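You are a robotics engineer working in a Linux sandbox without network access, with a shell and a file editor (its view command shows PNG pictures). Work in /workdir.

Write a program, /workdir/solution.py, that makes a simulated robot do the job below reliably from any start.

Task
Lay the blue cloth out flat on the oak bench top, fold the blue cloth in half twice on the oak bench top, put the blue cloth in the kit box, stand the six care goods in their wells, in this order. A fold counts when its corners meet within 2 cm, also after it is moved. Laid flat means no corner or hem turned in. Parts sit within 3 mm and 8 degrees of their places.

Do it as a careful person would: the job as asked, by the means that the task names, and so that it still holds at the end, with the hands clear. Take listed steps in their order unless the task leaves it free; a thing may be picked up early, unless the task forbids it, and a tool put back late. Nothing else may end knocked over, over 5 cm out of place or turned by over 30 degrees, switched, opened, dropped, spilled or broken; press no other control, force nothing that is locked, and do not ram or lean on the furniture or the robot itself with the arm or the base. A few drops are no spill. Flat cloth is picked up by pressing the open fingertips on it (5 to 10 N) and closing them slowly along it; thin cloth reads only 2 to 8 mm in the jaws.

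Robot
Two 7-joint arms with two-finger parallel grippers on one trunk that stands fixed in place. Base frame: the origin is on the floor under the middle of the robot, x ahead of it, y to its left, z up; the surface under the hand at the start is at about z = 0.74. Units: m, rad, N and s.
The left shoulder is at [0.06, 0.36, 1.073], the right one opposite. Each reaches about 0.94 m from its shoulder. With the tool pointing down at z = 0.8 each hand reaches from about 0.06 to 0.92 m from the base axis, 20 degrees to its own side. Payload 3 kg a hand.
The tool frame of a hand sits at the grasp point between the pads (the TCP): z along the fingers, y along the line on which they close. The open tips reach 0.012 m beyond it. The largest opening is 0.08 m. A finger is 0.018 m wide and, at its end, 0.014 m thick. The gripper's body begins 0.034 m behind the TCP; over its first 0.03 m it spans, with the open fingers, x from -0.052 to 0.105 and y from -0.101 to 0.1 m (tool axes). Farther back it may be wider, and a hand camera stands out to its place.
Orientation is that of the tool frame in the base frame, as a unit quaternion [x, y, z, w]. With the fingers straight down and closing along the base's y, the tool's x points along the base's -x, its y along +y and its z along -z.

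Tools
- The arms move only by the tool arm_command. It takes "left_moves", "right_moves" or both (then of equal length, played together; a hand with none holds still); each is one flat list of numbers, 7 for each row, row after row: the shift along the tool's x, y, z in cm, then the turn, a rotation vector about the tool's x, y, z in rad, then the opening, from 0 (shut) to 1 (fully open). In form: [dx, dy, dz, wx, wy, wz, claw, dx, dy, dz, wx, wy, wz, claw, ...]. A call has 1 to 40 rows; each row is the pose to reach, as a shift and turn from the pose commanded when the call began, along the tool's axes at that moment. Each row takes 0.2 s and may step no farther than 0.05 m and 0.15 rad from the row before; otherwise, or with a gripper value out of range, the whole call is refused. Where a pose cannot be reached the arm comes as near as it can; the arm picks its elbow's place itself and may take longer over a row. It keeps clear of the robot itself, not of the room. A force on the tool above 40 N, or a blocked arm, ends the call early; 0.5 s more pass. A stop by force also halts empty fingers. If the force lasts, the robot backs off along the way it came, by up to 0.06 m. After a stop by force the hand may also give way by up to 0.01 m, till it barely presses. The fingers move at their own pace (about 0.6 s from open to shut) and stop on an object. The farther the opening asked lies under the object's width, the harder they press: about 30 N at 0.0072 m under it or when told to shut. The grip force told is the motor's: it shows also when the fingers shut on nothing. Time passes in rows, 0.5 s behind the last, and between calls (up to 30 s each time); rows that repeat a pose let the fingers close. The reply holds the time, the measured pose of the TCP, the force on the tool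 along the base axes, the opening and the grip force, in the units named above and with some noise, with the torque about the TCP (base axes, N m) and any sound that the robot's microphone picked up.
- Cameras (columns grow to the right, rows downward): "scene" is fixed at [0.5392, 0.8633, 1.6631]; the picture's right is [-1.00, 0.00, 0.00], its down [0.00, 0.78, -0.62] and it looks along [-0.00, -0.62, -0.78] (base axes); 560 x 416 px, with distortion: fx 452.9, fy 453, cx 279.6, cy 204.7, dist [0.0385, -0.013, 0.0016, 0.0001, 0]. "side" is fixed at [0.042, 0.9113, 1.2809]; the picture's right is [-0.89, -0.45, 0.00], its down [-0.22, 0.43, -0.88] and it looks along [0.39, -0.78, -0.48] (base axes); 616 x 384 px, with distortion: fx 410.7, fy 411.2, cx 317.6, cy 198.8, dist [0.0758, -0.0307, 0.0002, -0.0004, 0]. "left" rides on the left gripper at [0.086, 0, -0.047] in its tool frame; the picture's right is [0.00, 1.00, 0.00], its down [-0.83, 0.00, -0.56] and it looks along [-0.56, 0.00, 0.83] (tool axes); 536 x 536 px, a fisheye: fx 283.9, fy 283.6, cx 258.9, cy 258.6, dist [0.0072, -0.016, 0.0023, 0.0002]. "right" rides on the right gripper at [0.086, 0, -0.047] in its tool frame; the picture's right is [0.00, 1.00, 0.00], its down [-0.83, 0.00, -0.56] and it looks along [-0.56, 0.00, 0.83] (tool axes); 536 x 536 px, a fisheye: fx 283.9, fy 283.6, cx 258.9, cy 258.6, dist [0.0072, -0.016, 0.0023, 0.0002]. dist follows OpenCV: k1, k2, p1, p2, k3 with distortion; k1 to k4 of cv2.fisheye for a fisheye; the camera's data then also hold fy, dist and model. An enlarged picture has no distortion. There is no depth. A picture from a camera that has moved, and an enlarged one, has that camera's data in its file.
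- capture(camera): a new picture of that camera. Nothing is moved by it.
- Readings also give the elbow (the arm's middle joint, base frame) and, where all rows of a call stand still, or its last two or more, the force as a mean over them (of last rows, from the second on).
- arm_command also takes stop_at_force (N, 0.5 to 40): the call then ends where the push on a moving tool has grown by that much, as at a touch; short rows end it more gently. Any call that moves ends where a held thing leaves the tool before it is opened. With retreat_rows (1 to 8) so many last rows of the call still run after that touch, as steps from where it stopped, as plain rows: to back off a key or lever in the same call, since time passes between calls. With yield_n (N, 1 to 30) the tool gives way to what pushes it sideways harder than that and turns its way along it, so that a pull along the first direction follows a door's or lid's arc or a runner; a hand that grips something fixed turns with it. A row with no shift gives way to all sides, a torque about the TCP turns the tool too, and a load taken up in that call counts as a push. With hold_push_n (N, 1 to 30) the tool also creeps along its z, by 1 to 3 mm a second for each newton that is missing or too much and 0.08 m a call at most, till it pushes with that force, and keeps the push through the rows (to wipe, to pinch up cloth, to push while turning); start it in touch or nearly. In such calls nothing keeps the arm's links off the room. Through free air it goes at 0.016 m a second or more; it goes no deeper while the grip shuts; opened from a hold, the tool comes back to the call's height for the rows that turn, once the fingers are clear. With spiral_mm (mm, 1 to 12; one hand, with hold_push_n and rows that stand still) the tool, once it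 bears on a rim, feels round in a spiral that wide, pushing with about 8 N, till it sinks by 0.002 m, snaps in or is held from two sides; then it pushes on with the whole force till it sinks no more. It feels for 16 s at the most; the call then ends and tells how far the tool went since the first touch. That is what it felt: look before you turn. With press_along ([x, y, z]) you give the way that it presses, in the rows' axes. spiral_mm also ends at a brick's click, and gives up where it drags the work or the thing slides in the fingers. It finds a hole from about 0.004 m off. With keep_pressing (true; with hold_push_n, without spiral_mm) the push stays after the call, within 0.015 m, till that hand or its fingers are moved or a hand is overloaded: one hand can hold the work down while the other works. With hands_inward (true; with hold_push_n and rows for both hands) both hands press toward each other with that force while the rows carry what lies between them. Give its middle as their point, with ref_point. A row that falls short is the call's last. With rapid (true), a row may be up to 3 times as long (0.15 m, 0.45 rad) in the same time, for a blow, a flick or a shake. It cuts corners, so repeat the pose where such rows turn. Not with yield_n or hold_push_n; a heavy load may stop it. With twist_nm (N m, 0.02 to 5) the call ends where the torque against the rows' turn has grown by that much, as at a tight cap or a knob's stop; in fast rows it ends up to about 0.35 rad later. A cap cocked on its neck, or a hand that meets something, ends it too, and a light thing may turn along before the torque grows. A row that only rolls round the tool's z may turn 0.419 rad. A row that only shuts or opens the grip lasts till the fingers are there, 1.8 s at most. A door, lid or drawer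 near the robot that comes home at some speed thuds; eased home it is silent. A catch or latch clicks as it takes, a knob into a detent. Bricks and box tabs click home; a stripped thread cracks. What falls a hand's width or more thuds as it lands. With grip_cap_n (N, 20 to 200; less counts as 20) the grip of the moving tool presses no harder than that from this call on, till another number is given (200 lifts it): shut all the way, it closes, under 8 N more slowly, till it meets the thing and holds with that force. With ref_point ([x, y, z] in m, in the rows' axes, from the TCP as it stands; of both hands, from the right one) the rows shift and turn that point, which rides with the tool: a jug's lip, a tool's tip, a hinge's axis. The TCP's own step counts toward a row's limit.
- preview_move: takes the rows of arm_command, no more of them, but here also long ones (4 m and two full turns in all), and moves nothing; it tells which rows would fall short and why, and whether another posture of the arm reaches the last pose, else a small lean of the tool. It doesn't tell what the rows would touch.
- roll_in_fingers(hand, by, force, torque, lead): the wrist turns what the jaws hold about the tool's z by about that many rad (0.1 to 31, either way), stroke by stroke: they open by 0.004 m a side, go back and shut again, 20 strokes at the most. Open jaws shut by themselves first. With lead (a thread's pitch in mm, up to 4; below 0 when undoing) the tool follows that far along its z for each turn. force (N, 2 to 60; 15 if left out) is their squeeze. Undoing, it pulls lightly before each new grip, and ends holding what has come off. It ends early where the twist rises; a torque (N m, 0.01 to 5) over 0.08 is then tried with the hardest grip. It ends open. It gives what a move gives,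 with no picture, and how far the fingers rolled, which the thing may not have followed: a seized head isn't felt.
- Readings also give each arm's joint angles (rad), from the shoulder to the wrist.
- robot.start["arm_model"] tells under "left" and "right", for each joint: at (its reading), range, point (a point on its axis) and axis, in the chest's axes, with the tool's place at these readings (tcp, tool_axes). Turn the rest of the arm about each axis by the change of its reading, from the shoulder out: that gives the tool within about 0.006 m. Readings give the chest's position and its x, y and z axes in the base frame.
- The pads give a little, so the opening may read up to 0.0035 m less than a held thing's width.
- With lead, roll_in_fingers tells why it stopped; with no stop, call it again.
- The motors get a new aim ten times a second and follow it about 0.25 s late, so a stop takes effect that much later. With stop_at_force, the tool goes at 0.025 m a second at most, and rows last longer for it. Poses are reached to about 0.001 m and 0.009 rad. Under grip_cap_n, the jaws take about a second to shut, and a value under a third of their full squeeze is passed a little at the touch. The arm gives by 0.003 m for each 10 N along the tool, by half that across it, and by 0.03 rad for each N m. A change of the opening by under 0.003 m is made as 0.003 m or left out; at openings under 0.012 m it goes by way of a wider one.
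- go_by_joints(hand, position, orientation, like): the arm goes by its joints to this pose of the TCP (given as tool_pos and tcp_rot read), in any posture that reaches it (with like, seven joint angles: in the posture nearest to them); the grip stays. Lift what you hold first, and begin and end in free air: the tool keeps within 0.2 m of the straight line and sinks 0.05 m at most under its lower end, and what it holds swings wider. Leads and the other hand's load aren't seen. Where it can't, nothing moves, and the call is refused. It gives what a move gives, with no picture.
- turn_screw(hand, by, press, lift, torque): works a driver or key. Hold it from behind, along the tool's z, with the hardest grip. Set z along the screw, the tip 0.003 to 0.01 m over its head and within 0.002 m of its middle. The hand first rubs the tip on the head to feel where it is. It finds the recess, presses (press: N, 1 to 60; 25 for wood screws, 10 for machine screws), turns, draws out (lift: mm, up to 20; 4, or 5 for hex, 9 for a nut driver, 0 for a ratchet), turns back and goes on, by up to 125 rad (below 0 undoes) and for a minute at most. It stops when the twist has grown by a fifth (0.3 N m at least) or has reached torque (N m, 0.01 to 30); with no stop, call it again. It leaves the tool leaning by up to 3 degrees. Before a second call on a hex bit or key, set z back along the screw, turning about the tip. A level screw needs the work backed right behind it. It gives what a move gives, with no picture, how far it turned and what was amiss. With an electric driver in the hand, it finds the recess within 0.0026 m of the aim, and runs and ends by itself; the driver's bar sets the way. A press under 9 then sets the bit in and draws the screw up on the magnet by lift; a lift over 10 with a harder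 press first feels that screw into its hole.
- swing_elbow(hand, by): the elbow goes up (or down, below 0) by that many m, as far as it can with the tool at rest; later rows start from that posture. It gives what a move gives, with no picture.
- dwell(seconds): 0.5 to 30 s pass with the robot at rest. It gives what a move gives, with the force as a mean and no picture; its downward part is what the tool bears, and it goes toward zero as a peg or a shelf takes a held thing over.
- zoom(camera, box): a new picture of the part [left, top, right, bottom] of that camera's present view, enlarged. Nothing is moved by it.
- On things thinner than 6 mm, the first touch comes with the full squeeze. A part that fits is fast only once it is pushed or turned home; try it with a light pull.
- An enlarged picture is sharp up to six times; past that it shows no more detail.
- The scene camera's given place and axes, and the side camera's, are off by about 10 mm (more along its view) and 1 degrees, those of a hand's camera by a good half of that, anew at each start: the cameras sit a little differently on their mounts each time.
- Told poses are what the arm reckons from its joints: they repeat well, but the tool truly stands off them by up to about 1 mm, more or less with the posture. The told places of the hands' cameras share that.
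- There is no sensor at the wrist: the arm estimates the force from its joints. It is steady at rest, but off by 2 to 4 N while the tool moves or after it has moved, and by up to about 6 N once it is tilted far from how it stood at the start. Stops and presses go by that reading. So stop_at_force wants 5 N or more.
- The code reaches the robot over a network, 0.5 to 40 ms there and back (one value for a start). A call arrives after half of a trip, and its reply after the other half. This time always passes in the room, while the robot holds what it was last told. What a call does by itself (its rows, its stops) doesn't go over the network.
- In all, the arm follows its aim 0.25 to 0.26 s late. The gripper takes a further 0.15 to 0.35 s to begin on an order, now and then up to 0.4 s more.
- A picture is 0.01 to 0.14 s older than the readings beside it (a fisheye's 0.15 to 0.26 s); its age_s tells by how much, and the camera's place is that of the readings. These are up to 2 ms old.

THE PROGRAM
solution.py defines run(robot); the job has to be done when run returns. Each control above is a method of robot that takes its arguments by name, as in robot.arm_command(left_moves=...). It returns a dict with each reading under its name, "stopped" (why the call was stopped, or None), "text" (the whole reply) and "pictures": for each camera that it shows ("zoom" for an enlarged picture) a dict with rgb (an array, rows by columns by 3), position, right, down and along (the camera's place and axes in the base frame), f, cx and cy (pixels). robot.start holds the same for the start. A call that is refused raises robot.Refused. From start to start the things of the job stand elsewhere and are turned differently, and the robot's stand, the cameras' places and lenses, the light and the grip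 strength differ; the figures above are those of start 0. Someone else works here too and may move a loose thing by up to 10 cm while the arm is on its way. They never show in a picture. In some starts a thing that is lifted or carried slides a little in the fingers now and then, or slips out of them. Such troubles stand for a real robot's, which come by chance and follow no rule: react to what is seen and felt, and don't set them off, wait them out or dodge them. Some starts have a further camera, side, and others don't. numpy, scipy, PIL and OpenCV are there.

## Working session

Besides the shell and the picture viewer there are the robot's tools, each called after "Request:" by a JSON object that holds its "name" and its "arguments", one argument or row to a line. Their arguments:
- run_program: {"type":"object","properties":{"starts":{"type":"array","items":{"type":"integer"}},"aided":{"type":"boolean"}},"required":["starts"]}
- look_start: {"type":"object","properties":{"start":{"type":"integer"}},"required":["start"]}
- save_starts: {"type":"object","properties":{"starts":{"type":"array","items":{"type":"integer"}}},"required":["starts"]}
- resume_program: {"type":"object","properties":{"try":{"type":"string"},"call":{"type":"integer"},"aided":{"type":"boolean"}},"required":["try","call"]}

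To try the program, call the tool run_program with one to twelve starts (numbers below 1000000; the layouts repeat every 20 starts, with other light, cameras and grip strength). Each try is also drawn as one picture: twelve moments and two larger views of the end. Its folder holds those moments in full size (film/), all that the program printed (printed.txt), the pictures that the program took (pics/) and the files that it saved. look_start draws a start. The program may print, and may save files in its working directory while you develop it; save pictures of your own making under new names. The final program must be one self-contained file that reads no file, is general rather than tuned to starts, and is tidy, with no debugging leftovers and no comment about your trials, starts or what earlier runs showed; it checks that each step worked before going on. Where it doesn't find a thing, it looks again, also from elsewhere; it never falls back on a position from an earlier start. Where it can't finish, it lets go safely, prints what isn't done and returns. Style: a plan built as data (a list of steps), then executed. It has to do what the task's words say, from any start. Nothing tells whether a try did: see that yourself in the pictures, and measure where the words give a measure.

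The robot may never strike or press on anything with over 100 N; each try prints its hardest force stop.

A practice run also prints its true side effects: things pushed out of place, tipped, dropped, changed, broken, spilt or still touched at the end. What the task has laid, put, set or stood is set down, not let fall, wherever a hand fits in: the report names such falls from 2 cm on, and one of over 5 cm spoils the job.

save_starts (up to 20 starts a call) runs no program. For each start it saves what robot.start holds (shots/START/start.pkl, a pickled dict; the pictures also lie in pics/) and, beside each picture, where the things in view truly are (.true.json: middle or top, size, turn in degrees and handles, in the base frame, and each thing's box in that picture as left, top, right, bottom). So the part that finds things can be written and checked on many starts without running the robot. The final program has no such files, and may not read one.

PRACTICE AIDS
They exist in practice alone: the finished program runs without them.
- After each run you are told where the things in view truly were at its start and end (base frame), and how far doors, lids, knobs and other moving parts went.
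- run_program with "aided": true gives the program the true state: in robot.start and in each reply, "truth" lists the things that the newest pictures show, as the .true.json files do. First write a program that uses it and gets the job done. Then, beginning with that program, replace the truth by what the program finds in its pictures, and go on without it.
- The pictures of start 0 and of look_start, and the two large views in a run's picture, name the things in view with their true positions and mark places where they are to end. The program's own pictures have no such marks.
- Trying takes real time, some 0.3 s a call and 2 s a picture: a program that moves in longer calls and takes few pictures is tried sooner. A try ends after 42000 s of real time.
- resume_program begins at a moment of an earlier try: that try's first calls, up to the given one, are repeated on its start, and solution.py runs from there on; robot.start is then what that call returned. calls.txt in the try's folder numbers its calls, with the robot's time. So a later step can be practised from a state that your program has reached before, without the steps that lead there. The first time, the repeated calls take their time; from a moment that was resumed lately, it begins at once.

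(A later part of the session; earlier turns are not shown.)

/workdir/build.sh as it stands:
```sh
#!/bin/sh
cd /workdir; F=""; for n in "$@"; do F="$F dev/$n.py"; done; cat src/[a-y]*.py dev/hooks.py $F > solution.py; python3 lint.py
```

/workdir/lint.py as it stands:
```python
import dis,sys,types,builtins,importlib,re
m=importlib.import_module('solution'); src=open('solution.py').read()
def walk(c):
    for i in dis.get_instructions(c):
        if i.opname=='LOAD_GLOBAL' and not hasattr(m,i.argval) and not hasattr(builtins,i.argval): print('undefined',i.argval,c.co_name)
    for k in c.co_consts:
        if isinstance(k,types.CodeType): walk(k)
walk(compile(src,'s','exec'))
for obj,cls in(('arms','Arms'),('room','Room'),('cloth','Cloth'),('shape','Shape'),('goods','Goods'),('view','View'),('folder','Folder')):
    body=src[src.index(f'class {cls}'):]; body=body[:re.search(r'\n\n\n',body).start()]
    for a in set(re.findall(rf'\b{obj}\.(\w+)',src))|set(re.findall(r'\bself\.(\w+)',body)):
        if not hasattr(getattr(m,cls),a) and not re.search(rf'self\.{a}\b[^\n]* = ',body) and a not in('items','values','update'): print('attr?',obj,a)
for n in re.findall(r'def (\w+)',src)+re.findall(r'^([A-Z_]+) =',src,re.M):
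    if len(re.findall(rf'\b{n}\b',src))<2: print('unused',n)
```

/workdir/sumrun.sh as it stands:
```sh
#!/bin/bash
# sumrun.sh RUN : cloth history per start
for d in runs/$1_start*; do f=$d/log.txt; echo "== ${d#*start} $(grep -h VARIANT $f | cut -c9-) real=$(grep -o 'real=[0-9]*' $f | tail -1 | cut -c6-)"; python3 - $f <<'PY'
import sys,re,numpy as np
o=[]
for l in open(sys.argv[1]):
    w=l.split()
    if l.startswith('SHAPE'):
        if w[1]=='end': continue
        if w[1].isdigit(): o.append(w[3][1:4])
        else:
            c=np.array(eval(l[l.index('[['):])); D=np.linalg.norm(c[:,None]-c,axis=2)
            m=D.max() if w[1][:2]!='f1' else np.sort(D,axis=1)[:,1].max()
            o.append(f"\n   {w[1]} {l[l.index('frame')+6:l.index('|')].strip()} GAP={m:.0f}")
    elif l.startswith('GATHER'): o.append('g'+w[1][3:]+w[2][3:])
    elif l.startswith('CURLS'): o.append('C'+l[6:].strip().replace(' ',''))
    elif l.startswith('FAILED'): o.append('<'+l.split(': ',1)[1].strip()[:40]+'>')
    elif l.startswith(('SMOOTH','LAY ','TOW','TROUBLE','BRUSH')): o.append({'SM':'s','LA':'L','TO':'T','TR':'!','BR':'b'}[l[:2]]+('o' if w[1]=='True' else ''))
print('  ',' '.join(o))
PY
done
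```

View /workdir/v/s.png

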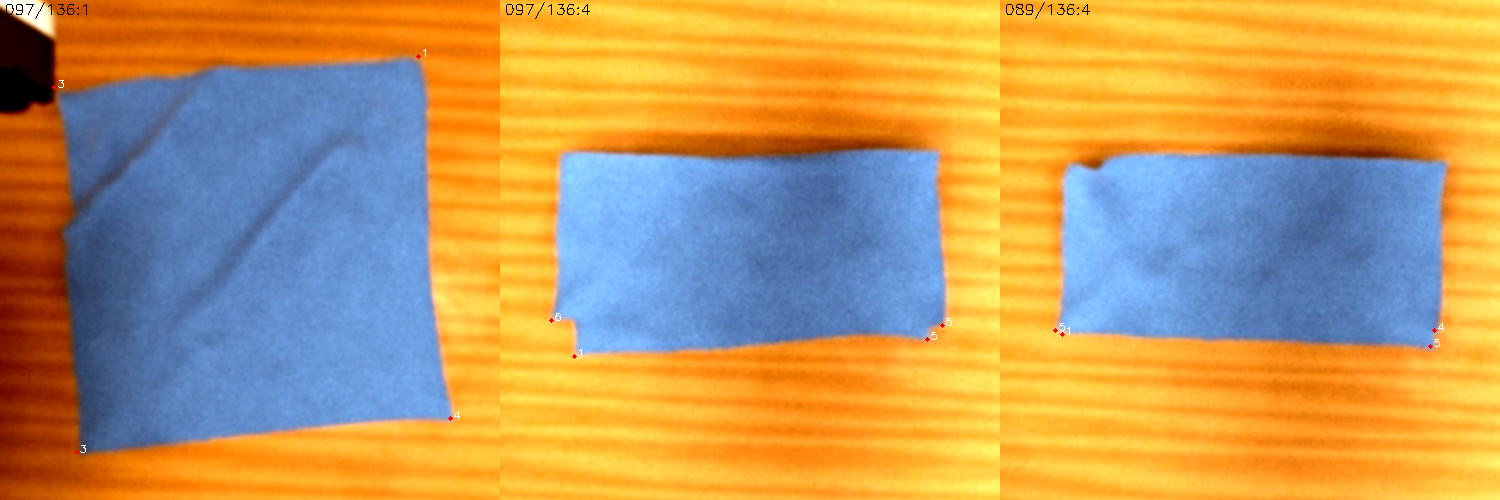

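```bash
cd /workdir; ./build.sh res full; for i in 1 2 3; do for v in "FLAT=.003,TAUT=0" "FLAT=.003,TAUT=.241" "FLAT=.006,TAUT=0" "FLAT=.006,TAUT=.241"; do echo "limit=75,$v"; done; done > queue.txt
```

```text
attr? room min
attr? goods get
unused start_id
unused thing
unused rebuild
```

Request:
{"name": "run_program", "arguments": {
  "starts": [140,141,142,143,144,145,146,147,148,149,150,151],
  "aided": true
}}

```text
start 140: the program ran to its end; ended at 1884 s after 867 calls; force stops 3, the hardest at 55 N; side effects: none; picture: runs/098_start140/film.png
truly, at the start (base frame, m): blue cloth middle [0.616, 0.327, 0.76], its own corners [[0.531, 0.369, 0.746], [0.606, 0.312, 0.741], [0.586, 0.267, 0.743], [0.659, 0.414, 0.741]], 24% lying open; oak bench top top [0.69, -0.04, 0.74], turned -90.0 degrees; kit box top [0.6, -0.218, 0.744], turned -90.0 degrees; teal wash bottle middle [0.465, -0.134, 0.775], turned -50.0 degrees; yellow wax stick middle [0.522, -0.01, 0.768], turned 143.0 degrees; pink polish jar middle [0.406, -0.254, 0.761], turned -122.0 degrees; red dusting brush middle [0.379, -0.425, 0.768], turned 6.0 degrees; green silk reel middle [0.481, -0.507, 0.763], turned 149.0 degrees; purple pearl vial middle [0.374, -0.196, 0.765], turned 101.0 degrees; navy kit box middle [0.6, -0.27, 0.753], turned -90.0 degrees; purple seed bead jar middle [0.975, 0.28, 0.782], turned -81.0 degrees
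truly, at the end (base frame, m): blue cloth middle [0.484, 0.087, 0.751], its own corners [[0.571, 0.174, 0.741], [0.404, -0.029, 0.759], [0.421, 0.175, 0.741], [0.419, 0.197, 0.741]], 37% lying open; oak bench top top [0.69, -0.04, 0.74], turned -90.0 degrees; kit box top [0.6, -0.218, 0.744], turned -90.0 degrees; teal wash bottle middle [0.769, -0.363, 0.775], turned -78.0 degrees; yellow wax stick middle [0.61, -0.493, 0.768], turned 92.0 degrees; pink polish jar middle [0.406, -0.254, 0.761], turned -122.0 degrees; red dusting brush middle [0.379, -0.425, 0.768], turned 6.0 degrees; green silk reel middle [0.481, -0.507, 0.763], turned 149.0 degrees; purple pearl vial middle [0.374, -0.196, 0.765], turned 101.0 degrees; navy kit box middle [0.6, -0.27, 0.753], turned -90.0 degrees
could not fold the cloth in half: the halves do not lie on each other
while spreading the cloth: the left hand fell short
while spreading the cloth: the cloth is not in the fingers
while spreading the cloth: the cloth is not in the fingers
could not fold the cloth in half again: the quarters do not lie on each other

start 141: the program ran to its end; ended at 1415 s after 695 calls; force stops 0; side effects: none; picture: runs/098_start141/film.png
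truly, at the start (base frame, m): blue cloth middle [0.677, 0.165, 0.76], its own corners [[0.602, 0.235, 0.744], [0.647, 0.173, 0.743], [0.642, 0.098, 0.772], [0.762, 0.228, 0.741]], 25% lying open; oak bench top top [0.74, -0.14, 0.74], turned -90.0 degrees; kit box top [0.65, -0.318, 0.744], turned -90.0 degrees; teal wash bottle middle [0.498, -0.26, 0.775], turned -16.0 degrees; yellow wax stick middle [0.443, -0.365, 0.768], turned 30.0 degrees; pink polish jar middle [0.594, -0.109, 0.761], turned 7.0 degrees; red dusting brush middle [0.512, -0.447, 0.768], turned 33.0 degrees; green silk reel middle [0.418, -0.279, 0.763], turned 161.0 degrees; purple pearl vial middle [0.568, -0.182, 0.765], turned 167.0 degrees; navy kit box middle [0.65, -0.37, 0.753], turned -90.0 degrees
truly, at the end (base frame, m): blue cloth middle [0.658, -0.322, 0.748], its own corners [[0.732, -0.258, 0.746], [0.714, -0.268, 0.764], [0.728, -0.254, 0.756], [0.726, -0.254, 0.745]], 26% lying open; oak bench top top [0.74, -0.14, 0.74], turned -90.0 degrees; kit box top [0.65, -0.318, 0.744], turned -90.0 degrees; teal wash bottle middle [0.715, -0.437, 0.779], turned -1.0 degrees; yellow wax stick middle [0.656, -0.437, 0.772], turned 24.0 degrees; pink polish jar middle [0.593, -0.437, 0.765], turned -27.0 degrees; red dusting brush middle [0.715, -0.489, 0.772], turned 35.0 degrees; green silk reel middle [0.656, -0.49, 0.767], turned 66.0 degrees; purple pearl vial middle [0.593, -0.49, 0.769], turned 162.0 degrees; navy kit box middle [0.65, -0.37, 0.753], turned -90.0 degrees
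while spreading the cloth: the cloth is not in the fingers
could not fold the cloth in half again: the quarters do not lie on each other

start 142: the program ran to its end; ended at 1854 s after 814 calls; force stops 0; side effects: none; picture: runs/098_start142/film.png
truly, at the start (base frame, m): blue cloth middle [0.53, 0.279, 0.759], its own corners [[0.459, 0.334, 0.76], [0.521, 0.277, 0.74], [0.5, 0.222, 0.742], [0.576, 0.364, 0.741]], 26% lying open; oak bench top top [0.59, -0.09, 0.74], turned -90.0 degrees; kit box top [0.5, -0.268, 0.744], turned -90.0 degrees; teal wash bottle middle [0.283, -0.321, 0.775], turned 44.0 degrees; yellow wax stick middle [0.377, -0.058, 0.768], turned -34.0 degrees; pink polish jar middle [0.299, -0.205, 0.761], turned 108.0 degrees; red dusting brush middle [0.355, -0.404, 0.768], turned 11.0 degrees; green silk reel middle [0.36, -0.578, 0.763], turned 87.0 degrees; purple pearl vial middle [0.33, -0.513, 0.765], turned -81.0 degrees; navy kit box middle [0.5, -0.32, 0.753], turned -90.0 degrees
truly, at the end (base frame, m): blue cloth middle [0.649, 0.08, 0.751], its own corners [[0.599, 0.104, 0.741], [0.581, 0.037, 0.745], [0.58, 0.032, 0.746], [0.596, 0.101, 0.741]], 18% lying open; oak bench top top [0.59, -0.09, 0.74], turned -90.0 degrees; kit box top [0.5, -0.268, 0.744], turned -90.0 degrees; teal wash bottle middle [0.283, -0.321, 0.775], turned 44.0 degrees; yellow wax stick middle [0.51, -0.537, 0.768], turned -101.0 degrees; pink polish jar middle [0.299, -0.205, 0.761], turned 108.0 degrees; red dusting brush middle [0.355, -0.404, 0.768], turned 11.0 degrees; green silk reel middle [0.36, -0.578, 0.763], turned 87.0 degrees; purple pearl vial middle [0.33, -0.513, 0.765], turned -81.0 degrees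; navy kit box middle [0.5, -0.32, 0.753], turned -90.0 degrees; orange seed bead jar middle [0.87, 0.41, 0.782], turned -99.0 degrees; green seed bead jar middle [0.885, 0.32, 0.782], turned -90.0 degrees; purple seed bead jar middle [0.875, 0.23, 0.782], turned -81.0 degrees
could not get the yellow wax stick out of the cloth's way: stopped on the way: stopped in row 5 (right hand): the held thing left the tool; the commanded pose is now the measured one
could not fold the cloth in half again: the quarters do not lie on each other
could not fold the cloth in half again: the quarters do not lie on each other
while spreading the cloth: stopped on the way: stopped in row 15 (left hand): the arm was blocked (arm near the other arm); the commanded pose is now the measured one
could not fold the cloth in half again: the quarters do not lie on each other
could not fold the cloth in half again: the quarters do not lie on each other
could not fold the cloth in half again: the quarters do not lie on each other

start 143: the program ran to its end; ended at 1942 s after 895 calls; force stops 1, the hardest at 50 N; side effects: none; picture: runs/098_start143/film.png
truly, at the start (base frame, m): blue cloth middle [0.566, 0.358, 0.76], its own corners [[0.463, 0.354, 0.749], [0.539, 0.319, 0.743], [0.6, 0.264, 0.757], [0.611, 0.438, 0.741]], 25% lying open; oak bench top top [0.69, 0.01, 0.74], turned -90.0 degrees; kit box top [0.6, -0.168, 0.744], turned -90.0 degrees; teal wash bottle middle [0.383, -0.354, 0.775], turned 135.0 degrees; yellow wax stick middle [0.533, -0.441, 0.768], turned 7.0 degrees; pink polish jar middle [0.516, 0.053, 0.761], turned -88.0 degrees; red dusting brush middle [0.371, -0.238, 0.768], turned -4.0 degrees; green silk reel middle [0.455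, -0.262, 0.763], turned 111.0 degrees; purple pearl vial middle [0.405, -0.305, 0.765], turned -14.0 degrees; navy kit box middle [0.6, -0.22, 0.753], turned -90.0 degrees
truly, at the end (base frame, m): blue cloth middle [0.562, 0.099, 0.744], its own corners [[0.416, 0.222, 0.741], [0.679, 0.209, 0.752], [0.686, 0.011, 0.744], [0.447, -0.025, 0.741]], 77% lying open; oak bench top top [0.69, 0.01, 0.74], turned -90.0 degrees; kit box top [0.611, -0.173, 0.744], turned -93.0 degrees; teal wash bottle middle [0.383, -0.354, 0.775], turned 135.0 degrees; yellow wax stick middle [0.533, -0.441, 0.768], turned 7.0 degrees; pink polish jar middle [0.653, -0.435, 0.761], turned -137.0 degrees; red dusting brush middle [0.371, -0.238, 0.768], turned -4.0 degrees; green silk reel middle [0.455, -0.262, 0.763], turned 111.0 degrees; purple pearl vial middle [0.405, -0.305, 0.765], turned -14.0 degrees; navy kit box middle [0.609, -0.225, 0.753], turned -93.0 degrees
while spreading the cloth: the cloth is not in the fingers
could not fold the cloth in half again: the quarters do not lie on each other
while spreading the cloth: the cloth is not in the fingers
could not fold the cloth in half again: the quarters do not lie on each other
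while spreading the cloth: the cloth is not in the fingers
while spreading the cloth: the cloth is not in the fingers
while spreading the cloth: the cloth is not in the fingers

start 144: the program ran to its end; ended at 2037 s after 939 calls; force stops 1, the hardest at 40 N; side effects: none; picture: runs/098_start144/film.png
truly, at the start (base frame, m): blue cloth middle [0.604, 0.157, 0.759], its own corners [[0.535, 0.229, 0.755], [0.58, 0.163, 0.741], [0.575, 0.091, 0.745], [0.69, 0.21, 0.741]], 29% lying open; oak bench top top [0.74, -0.09, 0.74], turned -90.0 degrees; kit box top [0.65, -0.268, 0.744], turned -90.0 degrees; teal wash bottle middle [0.471, -0.191, 0.775], turned -63.0 degrees; yellow wax stick middle [0.48, -0.312, 0.768], turned 83.0 degrees; pink polish jar middle [0.446, -0.111, 0.761], turned -118.0 degrees; red dusting brush middle [0.457, -0.486, 0.768], turned 1.0 degrees; green silk reel middle [0.466, -0.379, 0.763], turned -96.0 degrees; purple pearl vial middle [0.526, -0.042, 0.765], turned 79.0 degrees; navy kit box middle [0.65, -0.32, 0.753], turned -90.0 degrees
truly, at the end (base frame, m): blue cloth middle [0.473, 0.181, 0.734], its own corners [[0.385, 0.033, 0.685], [0.395, 0.295, 0.699], [0.602, 0.33, 0.746], [0.612, 0.047, 0.75]], 79% lying open; oak bench top top [0.74, -0.09, 0.74], turned -90.0 degrees; kit box top [0.65, -0.268, 0.744], turned -90.0 degrees; teal wash bottle middle [0.471, -0.191, 0.775], turned -63.0 degrees; yellow wax stick middle [0.48, -0.312, 0.768], turned 83.0 degrees; pink polish jar middle [0.589, -0.541, 0.761], turned 156.0 degrees; red dusting brush middle [0.457, -0.486, 0.768], turned 1.0 degrees; green silk reel middle [0.466, -0.379, 0.763], turned -96.0 degrees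; purple pearl vial middle [0.711, -0.541, 0.765], turned 31.0 degrees; navy kit box middle [0.65, -0.32, 0.753], turned -90.0 degrees
could not fold the cloth in half again: the quarters do not lie on each other
could not put the cloth in the kit box: the cloth is not inside the box
while spreading the cloth: stopped on the way: stopped in row 7 (left hand): the arm was blocked (arm near the other arm); the commanded pose is now the measured one
could not fold the cloth in half again: the quarters do not lie on each other

start 145: the program crashed; ended at 3008 s after 2380 calls; force stops 62, the hardest at 59 N; side effects: none; picture: runs/098_start145/film.png
truly, at the start (base frame, m): blue cloth middle [0.547, 0.423, 0.757], its own corners [[0.471, 0.487, 0.746], [0.535, 0.417, 0.74], [0.527, 0.293, 0.741], [0.634, 0.503, 0.741]], 32% lying open; oak bench top top [0.64, 0.06, 0.74], turned -90.0 degrees; kit box top [0.55, -0.118, 0.744], turned -90.0 degrees; teal wash bottle middle [0.33, -0.331, 0.775], turned 81.0 degrees; yellow wax stick middle [0.417, -0.362, 0.768], turned 157.0 degrees; pink polish jar middle [0.388, -0.159, 0.761], turned -132.0 degrees; red dusting brush middle [0.49, -0.429, 0.768], turned 26.0 degrees; green silk reel middle [0.33, -0.229, 0.763], turned 24.0 degrees; purple pearl vial middle [0.412, 0.035, 0.765], turned -66.0 degrees; navy kit box middle [0.55, -0.17, 0.753], turned -90.0 degrees
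truly, at the end (base frame, m): blue cloth middle [0.388, 0.214, 0.743], its own corners [[0.358, 0.1, 0.771], [0.329, 0.347, 0.744], [0.518, 0.355, 0.741], [0.507, 0.076, 0.754]], 77% lying open; oak bench top top [0.64, 0.06, 0.74], turned -90.0 degrees; kit box top [0.55, -0.118, 0.744], turned -90.0 degrees; teal wash bottle middle [0.33, -0.331, 0.775], turned 81.0 degrees; yellow wax stick middle [0.417, -0.362, 0.768], turned 157.0 degrees; pink polish jar middle [0.388, -0.159, 0.761], turned -132.0 degrees; red dusting brush middle [0.49, -0.429, 0.768], turned 26.0 degrees; green silk reel middle [0.33, -0.229, 0.763], turned 24.0 degrees; purple pearl vial middle [0.6, -0.392, 0.765], turned -115.0 degrees
while spreading the cloth: the right hand fell short
while spreading the cloth: the right hand fell short
while spreading the cloth: the right hand fell short
while spreading the cloth: the right hand fell short
while spreading the cloth: the right hand fell short
while spreading the cloth: the right hand fell short
while spreading the cloth: the right hand fell short
while spreading the cloth: the right hand fell short
while spreading the cloth: the right hand fell short
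while spreading the cloth: the right hand fell short
while spreading the cloth: the right hand fell short
while spreading the cloth: the right hand fell short
while spreading the cloth: the right hand fell short
while spreading the cloth: the right hand fell short
while spreading the cloth: the right hand fell short
while spreading the cloth: the right hand fell short
while spreading the cloth: the right hand fell short
while spreading the cloth: the right hand fell short
while spreading the cloth: the right hand fell short
while spreading the cloth: the right hand fell short
while spreading the cloth: the right hand fell short
while spreading the cloth: the right hand fell short
while spreading the cloth: the right hand fell short
while spreading the cloth: the right hand fell short
while spreading the cloth: the right hand fell short
while spreading the cloth: the right hand fell short
while spreading the cloth: the right hand fell short
while spreading the cloth: the right hand fell short
while spreading the cloth: the right hand fell short
while spreading the cloth: the right hand fell short
while spreading the cloth: the right hand fell short
while spreading the cloth: the right hand fell short
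could not lay the cloth out flat: the cloth does not lie flat
Traceback (most recent call last):
  File "solution.py", line 2008, in run
    a.travel({h:parked(h) for h in HANDS}); a.call('capture',camera='scene')
    ~~~~~~~~^^^^^^^^^^^^^^^^^^^^^^^^^^^^^^
  File "solution.py", line 351, in travel
    self.go({h: self.route(h, goal) for h, goal in goals.items()}, **options)
    ~~~~~~~^^^^^^^^^^^^^^^^^^^^^^^^^^^^^^^^^^^^^^^^^^^^^^^^^^^^^^^^^^^^^^^^^^
  File "solution.py", line 337, in go
    raise Trouble(f"the {hand} hand fell short")
<run_path>.Trouble: the left hand fell short

start 146: the program ran to its end; ended at 1933 s after 864 calls; force stops 0; side effects: none; picture: runs/098_start146/film.png
truly, at the start (base frame, m): blue cloth middle [0.456, 0.239, 0.761], its own corners [[0.374, 0.268, 0.753], [0.447, 0.235, 0.741], [0.422, 0.182, 0.741], [0.501, 0.337, 0.741]], 24% lying open; oak bench top top [0.59, -0.09, 0.74], turned -90.0 degrees; kit box top [0.5, -0.268, 0.744], turned -90.0 degrees; teal wash bottle middle [0.408, -0.503, 0.775], turned -80.0 degrees; yellow wax stick middle [0.364, -0.231, 0.768], turned 68.0 degrees; pink polish jar middle [0.374, -0.119, 0.761], turned 7.0 degrees; red dusting brush middle [0.303, -0.413, 0.768], turned -24.0 degrees; green silk reel middle [0.36, -0.288, 0.763], turned 93.0 degrees; purple pearl vial middle [0.29, -0.493, 0.765], turned -11.0 degrees; navy kit box middle [0.5, -0.32, 0.753], turned -90.0 degrees; purple seed bead jar middle [0.875, 0.23, 0.782], turned -81.0 degrees
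truly, at the end (base frame, m): blue cloth middle [0.508, 0.075, 0.743], its own corners [[0.459, 0.209, 0.742], [0.6, 0.193, 0.767], [0.643, -0.059, 0.741], [0.435, -0.058, 0.742]], 77% lying open; oak bench top top [0.59, -0.09, 0.74], turned -90.0 degrees; kit box top [0.5, -0.268, 0.744], turned -90.0 degrees; teal wash bottle middle [0.408, -0.503, 0.775], turned -80.0 degrees; yellow wax stick middle [0.364, -0.231, 0.768], turned 68.0 degrees; pink polish jar middle [0.528, -0.541, 0.761], turned -29.0 degrees; red dusting brush middle [0.303, -0.413, 0.768], turned -24.0 degrees; green silk reel middle [0.36, -0.288, 0.763], turned 93.0 degrees; purple pearl vial middle [0.29, -0.493, 0.765], turned -11.0 degrees; navy kit box middle [0.5, -0.32, 0.753], turned -90.0 degrees; orange seed bead jar middle [0.87, 0.41, 0.782], turned -99.0 degrees; green seed bead jar middle [0.885, 0.32, 0.782], turned -90.0 degrees; purple seed bead jar middle [0.875, 0.23, 0.782], turned -81.0 degrees
while spreading the cloth: the cloth is not in the fingers
could not fold the cloth in half again: the quarters do not lie on each other
while spreading the cloth: stopped on the way: stopped in row 3 (left hand): the arm was blocked (arm near the other arm); the commanded pose is now the measured one
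could not fold the cloth in half again: the quarters do not lie on each other
could not put the cloth in the kit box: the cloth has not stayed folded
could not fold the cloth in half again: the quarters do not lie on each other
while spreading the cloth: the cloth is not in the fingers

start 147: the program ran to its end; ended at 1980 s after 982 calls; force stops 8, the hardest at 42 N; side effects: none; picture: runs/098_start147/film.png
truly, at the start (base frame, m): blue cloth middle [0.534, 0.315, 0.757], its own corners [[0.43, 0.328, 0.745], [0.517, 0.304, 0.741], [0.589, 0.198, 0.742], [0.58, 0.395, 0.741]], 30% lying open; oak bench top top [0.59, -0.09, 0.74], turned -90.0 degrees; kit box top [0.5, -0.268, 0.744], turned -90.0 degrees; teal wash bottle middle [0.292, -0.108, 0.775], turned 39.0 degrees; yellow wax stick middle [0.282, -0.403, 0.768], turned 43.0 degrees; pink polish jar middle [0.32, -0.32, 0.761], turned 63.0 degrees; red dusting brush middle [0.402, -0.496, 0.768], turned 13.0 degrees; green silk reel middle [0.301, -0.252, 0.763], turned 32.0 degrees; purple pearl vial middle [0.361, -0.07, 0.765], turned -60.0 degrees; navy kit box middle [0.5, -0.32, 0.753], turned -90.0 degrees; purple seed bead jar middle [0.875, 0.23, 0.782], turned -81.0 degrees
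truly, at the end (base frame, m): blue cloth middle [0.502, -0.272, 0.748], its own corners [[0.432, -0.202, 0.745], [0.435, -0.219, 0.756], [0.44, -0.2, 0.757], [0.439, -0.204, 0.747]], 26% lying open; oak bench top top [0.59, -0.09, 0.74], turned -90.0 degrees; kit box top [0.5, -0.268, 0.744], turned -90.0 degrees; teal wash bottle middle [0.565, -0.388, 0.779], turned 12.0 degrees; yellow wax stick middle [0.506, -0.387, 0.772], turned 45.0 degrees; pink polish jar middle [0.442, -0.388, 0.765], turned 16.0 degrees; red dusting brush middle [0.563, -0.44, 0.772], turned -31.0 degrees; green silk reel middle [0.507, -0.44, 0.767], turned 55.0 degrees; purple pearl vial middle [0.443, -0.44, 0.769], turned -56.0 degrees; navy kit box middle [0.5, -0.32, 0.753], turned -90.0 degrees; orange seed bead jar middle [0.87, 0.41, 0.782], turned -99.0 degrees; green seed bead jar middle [0.885, 0.32, 0.782], turned -90.0 degrees; purple seed bead jar middle [0.875, 0.23, 0.782], turned -81.0 degrees
while spreading the cloth: the cloth is not in the fingers
could not fold the cloth in half again: the quarters do not lie on each other
while spreading the cloth: the cloth is not in the fingers
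while spreading the cloth: the cloth is not in the fingers
while spreading the cloth: the cloth is not in the fingers

start 148: the program ran to its end; ended at 1823 s after 806 calls; force stops 8, the hardest at 57 N; side effects: north jar was pushed out of place; picture: runs/098_start148/film.png
truly, at the start (base frame, m): blue cloth middle [0.451, 0.435, 0.758], its own corners [[0.351, 0.44, 0.751], [0.434, 0.422, 0.741], [0.473, 0.364, 0.755], [0.446, 0.542, 0.741]], 29% lying open; oak bench top top [0.54, 0.06, 0.74], turned -90.0 degrees; kit box top [0.45, -0.118, 0.744], turned -90.0 degrees; teal wash bottle middle [0.269, 0.069, 0.775], turned 47.0 degrees; yellow wax stick middle [0.306, -0.005, 0.768], turned -146.0 degrees; pink polish jar middle [0.29, -0.191, 0.761], turned 88.0 degrees; red dusting brush middle [0.396, -0.369, 0.768], turned 3.0 degrees; green silk reel middle [0.315, -0.313, 0.763], turned 177.0 degrees; purple pearl vial middle [0.255, -0.276, 0.765], turned 146.0 degrees; navy kit box middle [0.45, -0.17, 0.753], turned -90.0 degrees; purple seed bead jar middle [0.825, 0.38, 0.782], turned -81.0 degrees; green seed bead jar middle [0.835, 0.47, 0.782], turned -90.0 degrees; orange seed bead jar middle [0.82, 0.56, 0.782], turned -99.0 degrees
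truly, at the end (base frame, m): blue cloth middle [0.51, 0.169, 0.743], its own corners [[0.646, 0.032, 0.744], [0.607, 0.285, 0.747], [0.456, 0.304, 0.745], [0.433, 0.055, 0.745]], 79% lying open; oak bench top top [0.54, 0.06, 0.74], turned -90.0 degrees; kit box top [0.447, -0.12, 0.744], turned -89.0 degrees; teal wash bottle middle [0.618, -0.271, 0.775], turned -8.0 degrees; yellow wax stick middle [0.509, -0.39, 0.768], turned 109.0 degrees; pink polish jar middle [0.29, -0.191, 0.761], turned 88.0 degrees; red dusting brush middle [0.396, -0.369, 0.768], turned 3.0 degrees; green silk reel middle [0.315, -0.313, 0.763], turned 177.0 degrees; purple pearl vial middle [0.255, -0.276, 0.765], turned 146.0 degrees; navy kit box middle [0.448, -0.172, 0.753], turned -89.0 degrees; green seed bead jar middle [0.815, 0.489, 0.782], turned -91.0 degrees; orange seed bead jar middle [0.82, 0.56, 0.782], turned -99.0 degrees; purple seed bead jar middle [0.869, 0.461, 0.782], turned -27.0 degrees
while spreading the cloth: stopped on the way: stopped in row 1 (left hand): the arm was blocked (arm near the other arm); the commanded pose is now the measured one
while spreading the cloth: the cloth is not in the fingers
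while spreading the cloth: the left hand fell short
while spreading the cloth: the hands cannot both reach the cloth
while spreading the cloth: the cloth is not in the fingers
while spreading the cloth: the hands cannot both reach the cloth
while spreading the cloth: the hands cannot both reach the cloth
while spreading the cloth: the cloth is not in the fingers

start 149: the program ran to its end; ended at 479 s after 276 calls; force stops 0; side effects: none; picture: runs/098_start149/film.png
truly, at the start (base frame, m): blue cloth middle [0.584, 0.232, 0.756], its own corners [[0.507, 0.314, 0.753], [0.561, 0.233, 0.741], [0.592, 0.089, 0.741], [0.651, 0.296, 0.741]], 31% lying open; oak bench top top [0.64, -0.09, 0.74], turned -90.0 degrees; kit box top [0.55, -0.268, 0.744], turned -90.0 degrees; teal wash bottle middle [0.352, -0.225, 0.775], turned 7.0 degrees; yellow wax stick middle [0.411, -0.225, 0.768], turned 156.0 degrees; pink polish jar middle [0.434, -0.123, 0.761], turned 100.0 degrees; red dusting brush middle [0.387, -0.48, 0.768], turned -18.0 degrees; green silk reel middle [0.317, -0.292, 0.763], turned 80.0 degrees; purple pearl vial middle [0.385, -0.341, 0.765], turned 173.0 degrees; navy kit box middle [0.55, -0.32, 0.753], turned -90.0 degrees; purple seed bead jar middle [0.925, 0.23, 0.782], turned -81.0 degrees
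truly, at the end (base frame, m): blue cloth middle [0.559, -0.273, 0.748], its own corners [[0.494, -0.199, 0.754], [0.511, -0.22, 0.758], [0.49, -0.199, 0.745], [0.494, -0.199, 0.746]], 26% lying open; oak bench top top [0.64, -0.09, 0.74], turned -90.0 degrees; kit box top [0.55, -0.267, 0.744], turned -90.0 degrees; teal wash bottle middle [0.614, -0.387, 0.779], turned 1.0 degrees; yellow wax stick middle [0.556, -0.387, 0.772], turned 143.0 degrees; pink polish jar middle [0.492, -0.387, 0.765], turned 47.0 degrees; red dusting brush middle [0.613, -0.439, 0.772], turned -7.0 degrees; green silk reel middle [0.556, -0.44, 0.767], turned 78.0 degrees; purple pearl vial middle [0.492, -0.439, 0.769], turned -167.0 degrees; navy kit box middle [0.55, -0.319, 0.753], turned -90.0 degrees; orange seed bead jar middle [0.92, 0.41, 0.782], turned -99.0 degrees; green seed bead jar middle [0.935, 0.32, 0.782], turned -90.0 degrees

start 150: the program ran to its end; ended at 1872 s after 841 calls; force stops 2, the hardest at 52 N; side effects: none; picture: runs/098_start150/film.png
truly, at the start (base frame, m): blue cloth middle [0.641, 0.133, 0.757], its own corners [[0.541, 0.146, 0.747], [0.625, 0.119, 0.741], [0.672, 0.08, 0.757], [0.672, 0.227, 0.741]], 29% lying open; oak bench top top [0.74, -0.14, 0.74], turned -90.0 degrees; kit box top [0.65, -0.318, 0.744], turned -90.0 degrees; teal wash bottle middle [0.438, -0.357, 0.775], turned -147.0 degrees; yellow wax stick middle [0.558, -0.622, 0.768], turned -147.0 degrees; pink polish jar middle [0.459, -0.272, 0.761], turned 156.0 degrees; red dusting brush middle [0.603, -0.543, 0.768], turned -23.0 degrees; green silk reel middle [0.499, -0.127, 0.763], turned 114.0 degrees; purple pearl vial middle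 [0.517, -0.513, 0.765], turned -130.0 degrees; navy kit box middle [0.65, -0.37, 0.753], turned -90.0 degrees
truly, at the end (base frame, m): blue cloth middle [0.532, 0.175, 0.749], its own corners [[0.604, 0.181, 0.741], [0.599, 0.214, 0.741], [0.512, 0.284, 0.745], [0.485, 0.283, 0.741]], 33% lying open; oak bench top top [0.74, -0.14, 0.74], turned -90.0 degrees; kit box top [0.65, -0.318, 0.744], turned -90.0 degrees; teal wash bottle middle [0.438, -0.357, 0.775], turned -147.0 degrees; yellow wax stick middle [0.558, -0.622, 0.768], turned -147.0 degrees; pink polish jar middle [0.459, -0.272, 0.761], turned 156.0 degrees; red dusting brush middle [0.603, -0.543, 0.768], turned -23.0 degrees; green silk reel middle [0.413, -0.247, 0.753], turned 100.0 degrees; purple pearl vial middle [0.517, -0.513, 0.765], turned -130.0 degrees; navy kit box middle [0.65, -0.37, 0.753], turned -90.0 degrees
could not get the green silk reel out of the cloth's way: stopped on the way: stopped in row 6 (right hand): the held thing left the tool; the commanded pose is now the measured one
could not fold the cloth in half again: the quarters do not lie on each other
while spreading the cloth: the cloth is not in the fingers
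could not fold the cloth in half again: the quarters do not lie on each other
could not fold the cloth in half again: the quarters do not lie on each other

start 151: the program ran to its end; ended at 1870 s after 843 calls; force stops 1, the hardest at 40 N; side effects: none; picture: runs/098_start151/film.png
truly, at the start (base frame, m): blue cloth middle [0.533, 0.17, 0.757], its own corners [[0.439, 0.212, 0.746], [0.51, 0.169, 0.742], [0.549, 0.03, 0.742], [0.609, 0.223, 0.741]], 31% lying open; oak bench top top [0.64, -0.14, 0.74], turned -90.0 degrees; kit box top [0.55, -0.318, 0.744], turned -90.0 degrees; teal wash bottle middle [0.34, -0.265, 0.775], turned -128.0 degrees; yellow wax stick middle [0.327, -0.552, 0.768], turned -123.0 degrees; pink polish jar middle [0.409, -0.449, 0.761], turned 142.0 degrees; red dusting brush middle [0.374, -0.387, 0.768], turned -31.0 degrees; green silk reel middle [0.375, -0.648, 0.763], turned -165.0 degrees; purple pearl vial middle [0.455, -0.073, 0.765], turned -166.0 degrees; navy kit box middle [0.55, -0.37, 0.753], turned -90.0 degrees
truly, at the end (base frame, m): blue cloth middle [0.533, 0.086, 0.742], its own corners [[0.408, -0.052, 0.755], [0.685, -0.048, 0.741], [0.656, 0.228, 0.741], [0.381, 0.219, 0.747]], 95% lying open; oak bench top top [0.64, -0.14, 0.74], turned -90.0 degrees; kit box top [0.55, -0.318, 0.744], turned -90.0 degrees; teal wash bottle middle [0.34, -0.265, 0.775], turned -128.0 degrees; yellow wax stick middle [0.327, -0.552, 0.768], turned -123.0 degrees; pink polish jar middle [0.409, -0.449, 0.761], turned 142.0 degrees; red dusting brush middle [0.374, -0.387, 0.768], turned -31.0 degrees; green silk reel middle [0.375, -0.648, 0.763], turned -165.0 degrees; purple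 pearl vial middle [0.491, -0.589, 0.765], turned 130.0 degrees; navy kit box middle [0.55, -0.37, 0.753], turned -90.0 degrees; orange seed bead jar middle [0.92, 0.36, 0.782], turned -99.0 degrees
could not fold the cloth in half again: the quarters do not lie on each other
could not fold the cloth in half again: the quarters do not lie on each other
while spreading the cloth: the cloth is not in the fingers
could not fold the cloth in half again: the quarters do not lie on each other
while spreading the cloth: the cloth is not in the fingers
could not fold the cloth in half again: the quarters do not lie on each other
```

```bash
cd /workdir; sed -i "s/    elif l.startswith('CURLS'): .*/    elif l.startswith('WAY'): o.append('W'+w[1][1:]+w[2][:-2])/" sumrun.sh; ./sumrun.sh 098 | sed 's/<the quarters do not lie on each other>/X2/g; s/<the halves do not lie on each other>/X1/g' | cut -c1-420
```

```text
== 140 limit=75,FLAT=.003,TAUT=0 real=4615
   .24 T .25 L .45 L .92 s .96 s .96 s .97 s .97 L .85 b .86 b .83 L .93 s .94 s .96 W-1 
   f1 [151 299] miss 15 GAP=27 X1 .51 L .51 L .52 L .55 L .45 To .30 L .40 L .38 L .29 L .84 L .91 s .97 s .98 s .97 s .98 L .91 s .88 s .91 s .89 s .90 L .93 s .95 s .95 s .96 s .96 L .91 s .81 L .90 b .91 L .88 s .85 L .84 L .86 b .88 Lo .62 To .24 L ! .24 L .30 L .39 L .44 L ! .39 L .58 L .82 L ! .79 L .81 L .94 s .97 s .98 s .98 W-1 
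   f1 [144 292] miss 6 GAP=12 g026 
   f2 [152 165] miss 23 GAP=52 
   f2 [147 151] miss 11 GAP=29 
   f2 [149 158] miss 17 GAP=59 X2 .25 L .22 T .23 L .24 L .25 L .36
== 141 limit=75,FLAT=.006,TAUT=.241 real=2945
   .24 L .58 L .77 L ! .75 L .85 L .87 b .88 Lo .77 L .87 s .94 s .95 s .98 W-1 
   f1 [142 294] miss 6 GAP=4 g026 
   f2 [149 153] miss 15 GAP=21 
   f2 [141 237] miss 45 GAP=115 X2 .32 L .45 L .49 L .4 L .85 L .79 b .8 L .87 L .84 L .50 To .34 L .37 L .39 L .51 L .59 L .85 L .96 b .97 b .97 Lo .77 L .88 b .88 s .94 s .95 s .97 s .97 W-1 
   f1 [144 293] miss 6 GAP=8 g026 
   f2 [143 154] miss 9 GAP=16 
   f2 [142 146] miss 5 GAP=16 
   box [145 147] miss 6 GAP=21 
   box [145 147] miss 7 GAP=21
== 142 limit=75,FLAT=.003,TAUT=0 real=4546
   <stopped on the way: stopped in row 5 (ri> .24 L .74 L .93 s .96 s .97 s .97 s .98 L .98 s .98 s .98 s .98 s .98 W1 
   f1 [145 291] miss 6 GAP=10 g023 
   f2 [152 176] miss 24 GAP=50 
   f2 [146 286] miss 60 GAP=202 X2 .35 L .51 L .96 s .97 s .97 s .98 W1 
   f1 [143 289] miss 5 GAP=7 g034 
   f2 [146 161] miss 13 GAP=34 
   f2 [152 163] miss 13 GAP=41 
   f2 [154 159] miss 14 GAP=43 X2 .27 L .28 L .63 L .85 L ! .84 L .95 s .98 s .98 W-1 
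   f1 [145 291] miss 7 GAP=8 g076 
   f2 [147 163] miss 15 GAP=40 
   f2 [157 165] miss 18 GAP=53 
   f2 [161 161] miss 20 GAP=54 X2 .28 L .28 L .27 L .29 L .37 L .74 L .95 s .95 s .97 s .98 W1 
   f1 [144 291] miss 4 GAP=7 g042 
   f2 [148 151] miss 8 GAP=22 
   f2 [152 281] miss 61 GAP=219 X2 .34 L .75 L .92 b .94 Lo .76 b .78 L .94 b .95 L .91 s .98 s .98 s .98 s .99 W1 
   f1 [144 291] miss 4 GAP=8 g029 
   f2 [149 161] miss 18 GAP=32 
   f2 [151 161] miss 22 GAP=35 
   f2 [150 158] miss 11 GAP=36 X2 .27 L .18
== 143 limit=75,FLAT=.003,TAUT=0 real=4544
   .23 L .45 L .46 L ! .44 L .76 L .89 b .91 Lo .75 L .88 b .88 L .95 s .96 s .96 s .97 s .97 L .82 b .85 b .81 L .96 s .97 s .97 s .97 s .97 L .84 b .83 L .86 b .88 b .88 Lo .82 L .88 b .89 s .96 s .96 s .96 W1 
   f1 [143 287] miss 4 GAP=3 g029 
   f2 [153 164] miss 16 GAP=28 
   f2 [148 156] miss 13 GAP=30 
   f2 [140 162] miss 18 GAP=45 X2 .24 L ! .23 T .24 L .20 L .34 L .90 s .93 s .96 s .97 s .97 L .90 b .93 Lo .77 b .79 L .95 s .94 b .94 Lo .71 L .95 b .96 s .96 s .97 s .97 s .97 L .94 s .96 s .97 s .97 s .97 W-1 
   f1 [143 290] miss 9 GAP=9 g026 
   f2 [143 160] miss 23 GAP=19 
   f2 [140 144] miss 14 GAP=16 
   f2 [134 149] miss 24 GAP=16 X2 .22 L .31 L .37 L .28 L .49 L .79 L ! .75 L ! .72 L ! .69 L .76
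== 144 limit=75,FLAT=.003,TAUT=.241 real=4528
   .30 L .58 L .94 s .92 b .92 Lo .76 b .82 L .93 s .98 s .98 W1 
   f1 [144 291] miss 5 GAP=6 g029 
   f2 [148 175] miss 31 GAP=49 
   f2 [202 223] miss 89 GAP=190 X2 .35 L .43 L .85 b .90 b .90 b .90 L .93 s .95 s .97 W1 
   f1 [145 292] miss 4 GAP=6 g029 
   f2 [146 147] miss 8 GAP=55 
   box [151 151] miss 16 GAP=60 <the cloth is not inside the box> .26 T .32 L .49 L ! .35 L .53 L .87 b .88 s .81 L .89 s .93 b .94 Lo .76 L .94 b .96 s .96 s .97 s .97 s .98 W-1 
   f1 [142 293] miss 10 GAP=37 g039 
   f2 [147 158] miss 11 GAP=29 
   f2 [147 164] miss 13 GAP=34 
   f2 [147 162] miss 13 GAP=32 X2 .25 L .24 L .49 L .71 L .94 b .95 Lo .75 L .36 L .82 L .78 L .92 b .94 b .95 s .95 s .97 s .97 s .97 L .94 b .96 s .96 s .96 s .96 s .97 L .92 b .94 L .93 L .91 To .35 L .67 L .91 b .92 b .92 s .92 b .92 Lo .78 L .88 b .87 b .72
== 145 limit=75,FLAT=.006,TAUT=.241 real=4316
   .31 L .48 L .71 L .96 s .98 s .98 W1 
   f1 [144 289] miss 5 GAP=4 g027 
   f2 [144 171] miss 24 GAP=31 
   f2 [147 260] miss 44 GAP=187 X2 .35 L .57 L ! .56 L .89 b .94 Lo ! .88 b .93 Lo ! .81 L .80 b .81 Lo .63 To .24 L .21 L .31 L .23 L .23 L .32 L ! .34 To .26 L .73 L .49 L .50 L ! ! .76 L .87 s .84 b .86 L .91 s .93 s .95 s .96 s .96 L .91 s .93 s .96 s .97 s .96 L .98 b .97 L .95 b .96 Lo .73 b .76 b .75 b ! ! ! ! ! ! ! ! ! ! ! ! ! ! ! ! ! ! ! ! ! ! ! ! ! ! ! ! ! ! ! ! ! ! ! ! ! ! ! ! ! ! ! ! ! ! ! ! ! ! ! ! ! ! !
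== 146 limit=75,FLAT=.006,TAUT=0 real=4571
   .23 L ! .25 L .41 L .52 L .81 L .95 s .96 s .97 W1 
   f1 [144 291] miss 5 GAP=8 g094 
   f2 [161 162] miss 24 GAP=52 
   f2 [155 158] miss 28 GAP=33 
   f2 [158 284] miss 29 GAP=253 X2 .45 L ! .43 L .54 L .93 s .95 s .99 W1 
   f1 [146 293] miss 4 GAP=4 g03 
   f2 [158 167] miss 25 GAP=43 
   f2 [194 268] miss 65 GAP=237 X2 .39 L .67 L .91 b .94 b .95 b .91 Lo .81 L .87 b .93 s .96 s .00 W-1 
   f1 [144 295] miss 9 GAP=16 g048 
   f2 [146 149] miss 5 GAP=25 
   box [146 161] miss 18 GAP=35 <the cloth has not stayed folded> .26 T .34 L .47 L .83 L .94 b .96 s .96 s .97 W-1 
   f1 [144 293] miss 6 GAP=14 g032 
   f2 [153 158] miss 18 GAP=29 
   f2 [147 152] miss 7 GAP=28 
   f2 [145 161] miss 16 GAP=35 X2 .26 L .32 L .5 L .52 L .66 L ! .65 L .80 L .89 b .92 b .93 b .90 b .89 Lo .64 L .87 b .87 b .88 b .86 Lo .76 L .92 b .95 Lo .78 b .80 L .78 L .79 L .77 L .77 L .78 L .77
== 147 limit=75,FLAT=.003,TAUT=.241 real=4245
   .28 L .56 L .37 L .62 L .89 b .95 b .95 L .90 b .91 Lo .71 L .91 b .94 L .96 b .98 s .98 s .98 s .99 s .98 L .96 b .97 s .97 s .98 s .98 s .97 L ! .88 s .95 s .96 s .97 W1 
   f1 [144 292] miss 8 GAP=8 g028 
   f2 [148 161] miss 19 GAP=35 
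   f2 [153 158] miss 16 GAP=51 
   f2 [159 164] miss 19 GAP=72 X2 .28 L .39 L .74 L .86 b .86 L .92 b .96 Lo .75 L .43 L .39 L ! .38 To .19 L .27 L .33 L .66 L .74 L ! .74 L .81 L ! .76 L .82 L .87 b .92 Lo .76 b .82 L .94 s .96 s .97 s .97 s .97 L .91 s .96 s .97 s .97 s .97 L .95 s .96 s .97 s .97 s .97 W1 
   f1 [144 290] miss 4 GAP=9 g04 
   f2 [145 148] miss 7 GAP=10 
   box [144 148] miss 8 GAP=20 
   box [144 148] miss 7 GAP=20
== 148 limit=75,FLAT=.006,TAUT=0 real=4533
   .29 L .65 L ! .64 L .36 L .36 L .54 To .29 L .48 L .52 L .56 L .54 L .46 L .44 L .68 L .64 L ! .62 L .71 L .71 L .81 L .86 L .87 T .32 L .28 L .30 L .34 L .64 L .91 b .95 Lo .80 b .83 b .83 b .83 L .80 b .81 Lo .79 b .94 b .94 b ! .96 b ! .96 L ! .87 b ! .87 b ! .87 T .82 L .87 L .49 L .55 L .71 L .82 b .86 b .87 Lo .72 b .73 L ! .67 To .24 L .31 L .33 L .46 L .90 b .96 Lo .67 L .94 b .96 Lo .77 b .84 L .90 b .93 
== 149 limit=75,FLAT=.006,TAUT=0 real=974
   .29 L .59 L .95 b .94 s .96 s .97 s .96 W1 
   f1 [144 285] miss 7 GAP=9 g043 
   f2 [141 147] miss 5 GAP=15 
   box [144 149] miss 9 GAP=30 
   box [144 149] miss 9 GAP=30
== 150 limit=75,FLAT=.003,TAUT=.241 real=4570
   <stopped on the way: stopped in row 6 (ri> .27 L .50 L .90 L .86 b .92 s .88 s .97 s .93 s .89 L .90 s .84 L .93 s .94 s .96 s .96 W-1 
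   f1 [144 291] miss 3 GAP=5 g029 
   f2 [154 161] miss 18 GAP=28 
   f2 [156 172] miss 31 GAP=47 
   f2 [167 260] miss 73 GAP=216 X2 .38 L .51 L .88 s .86 L .90 s .78 L .83 b .89 L .90 b .93 b .93 b .93 b .93 Lo .83 L ! .76 L .89 s .89 s .95 s .97 W1 
   f1 [144 290] miss 5 GAP=6 g026 
   f2 [149 156] miss 16 GAP=25 
   f2 [144 148] miss 12 GAP=22 
   f2 [144 148] miss 11 GAP=18 X2 .24 L .25 L .25 L .35 L .72 L .84 L .73 L .83 L .77 L .86 L .77 b .78 L .85 L .79 L .85 L .81 b .85 To .35 L .37 L .42 L .69 L .88 b .95 s .96 s .97 s .98 s .98 W-1 
   f1 [144 294] miss 7 GAP=11 g041 
   f2 [142 144] miss 10 GAP=14 
   f2 [143 238] miss 36 GAP=157 X2 .31
== 151 limit=75,FLAT=.006,TAUT=.241 real=4504
   .30 L .45 L .84 b .88 b .84 L .87 s .83 L .84 L .96 b .97 s .98 s .98 s .98 W1 
   f1 [143 294] miss 14 GAP=21 g027 
   f2 [149 169] miss 21 GAP=48 
   f2 [196 224] miss 84 GAP=168 X2 .39 L .49 L .91 b .92 b .92 Lo .75 b .75 L .95 b .95 L .98 s .99 s .99 s .99 W1 
   f1 [143 290] miss 10 GAP=4 g03 
   f2 [154 157] miss 14 GAP=26 
   f2 [158 239] miss 66 GAP=171 X2 .33 L .23 L .42 L .43 L ! .44 L .59 L .95 s .97 s .0 W1 
   f1 [144 291] miss 6 GAP=6 g03 
   f2 [162 166] miss 30 GAP=56 
   f2 [157 158] miss 14 GAP=40 
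   f2 [161 171] miss 31 GAP=75 X2 .29 L .33 L .5 L .52 L ! .47 L .81 L .94 s .96 b .96 s .96 s .96 s .96 L .94 b .94 L .96 s .97 s .97 s .97 W1 
   f1 [144 287] miss 5 GAP=4 g03 
   f2 [145 148] miss 14 GAP=7 
   f2 [142 148] miss 11 GAP=53 
   f2 [142 151] miss 13 GAP=45 X2 .25 L .35 L .33 L .46 L .67 L .93 s .95
```

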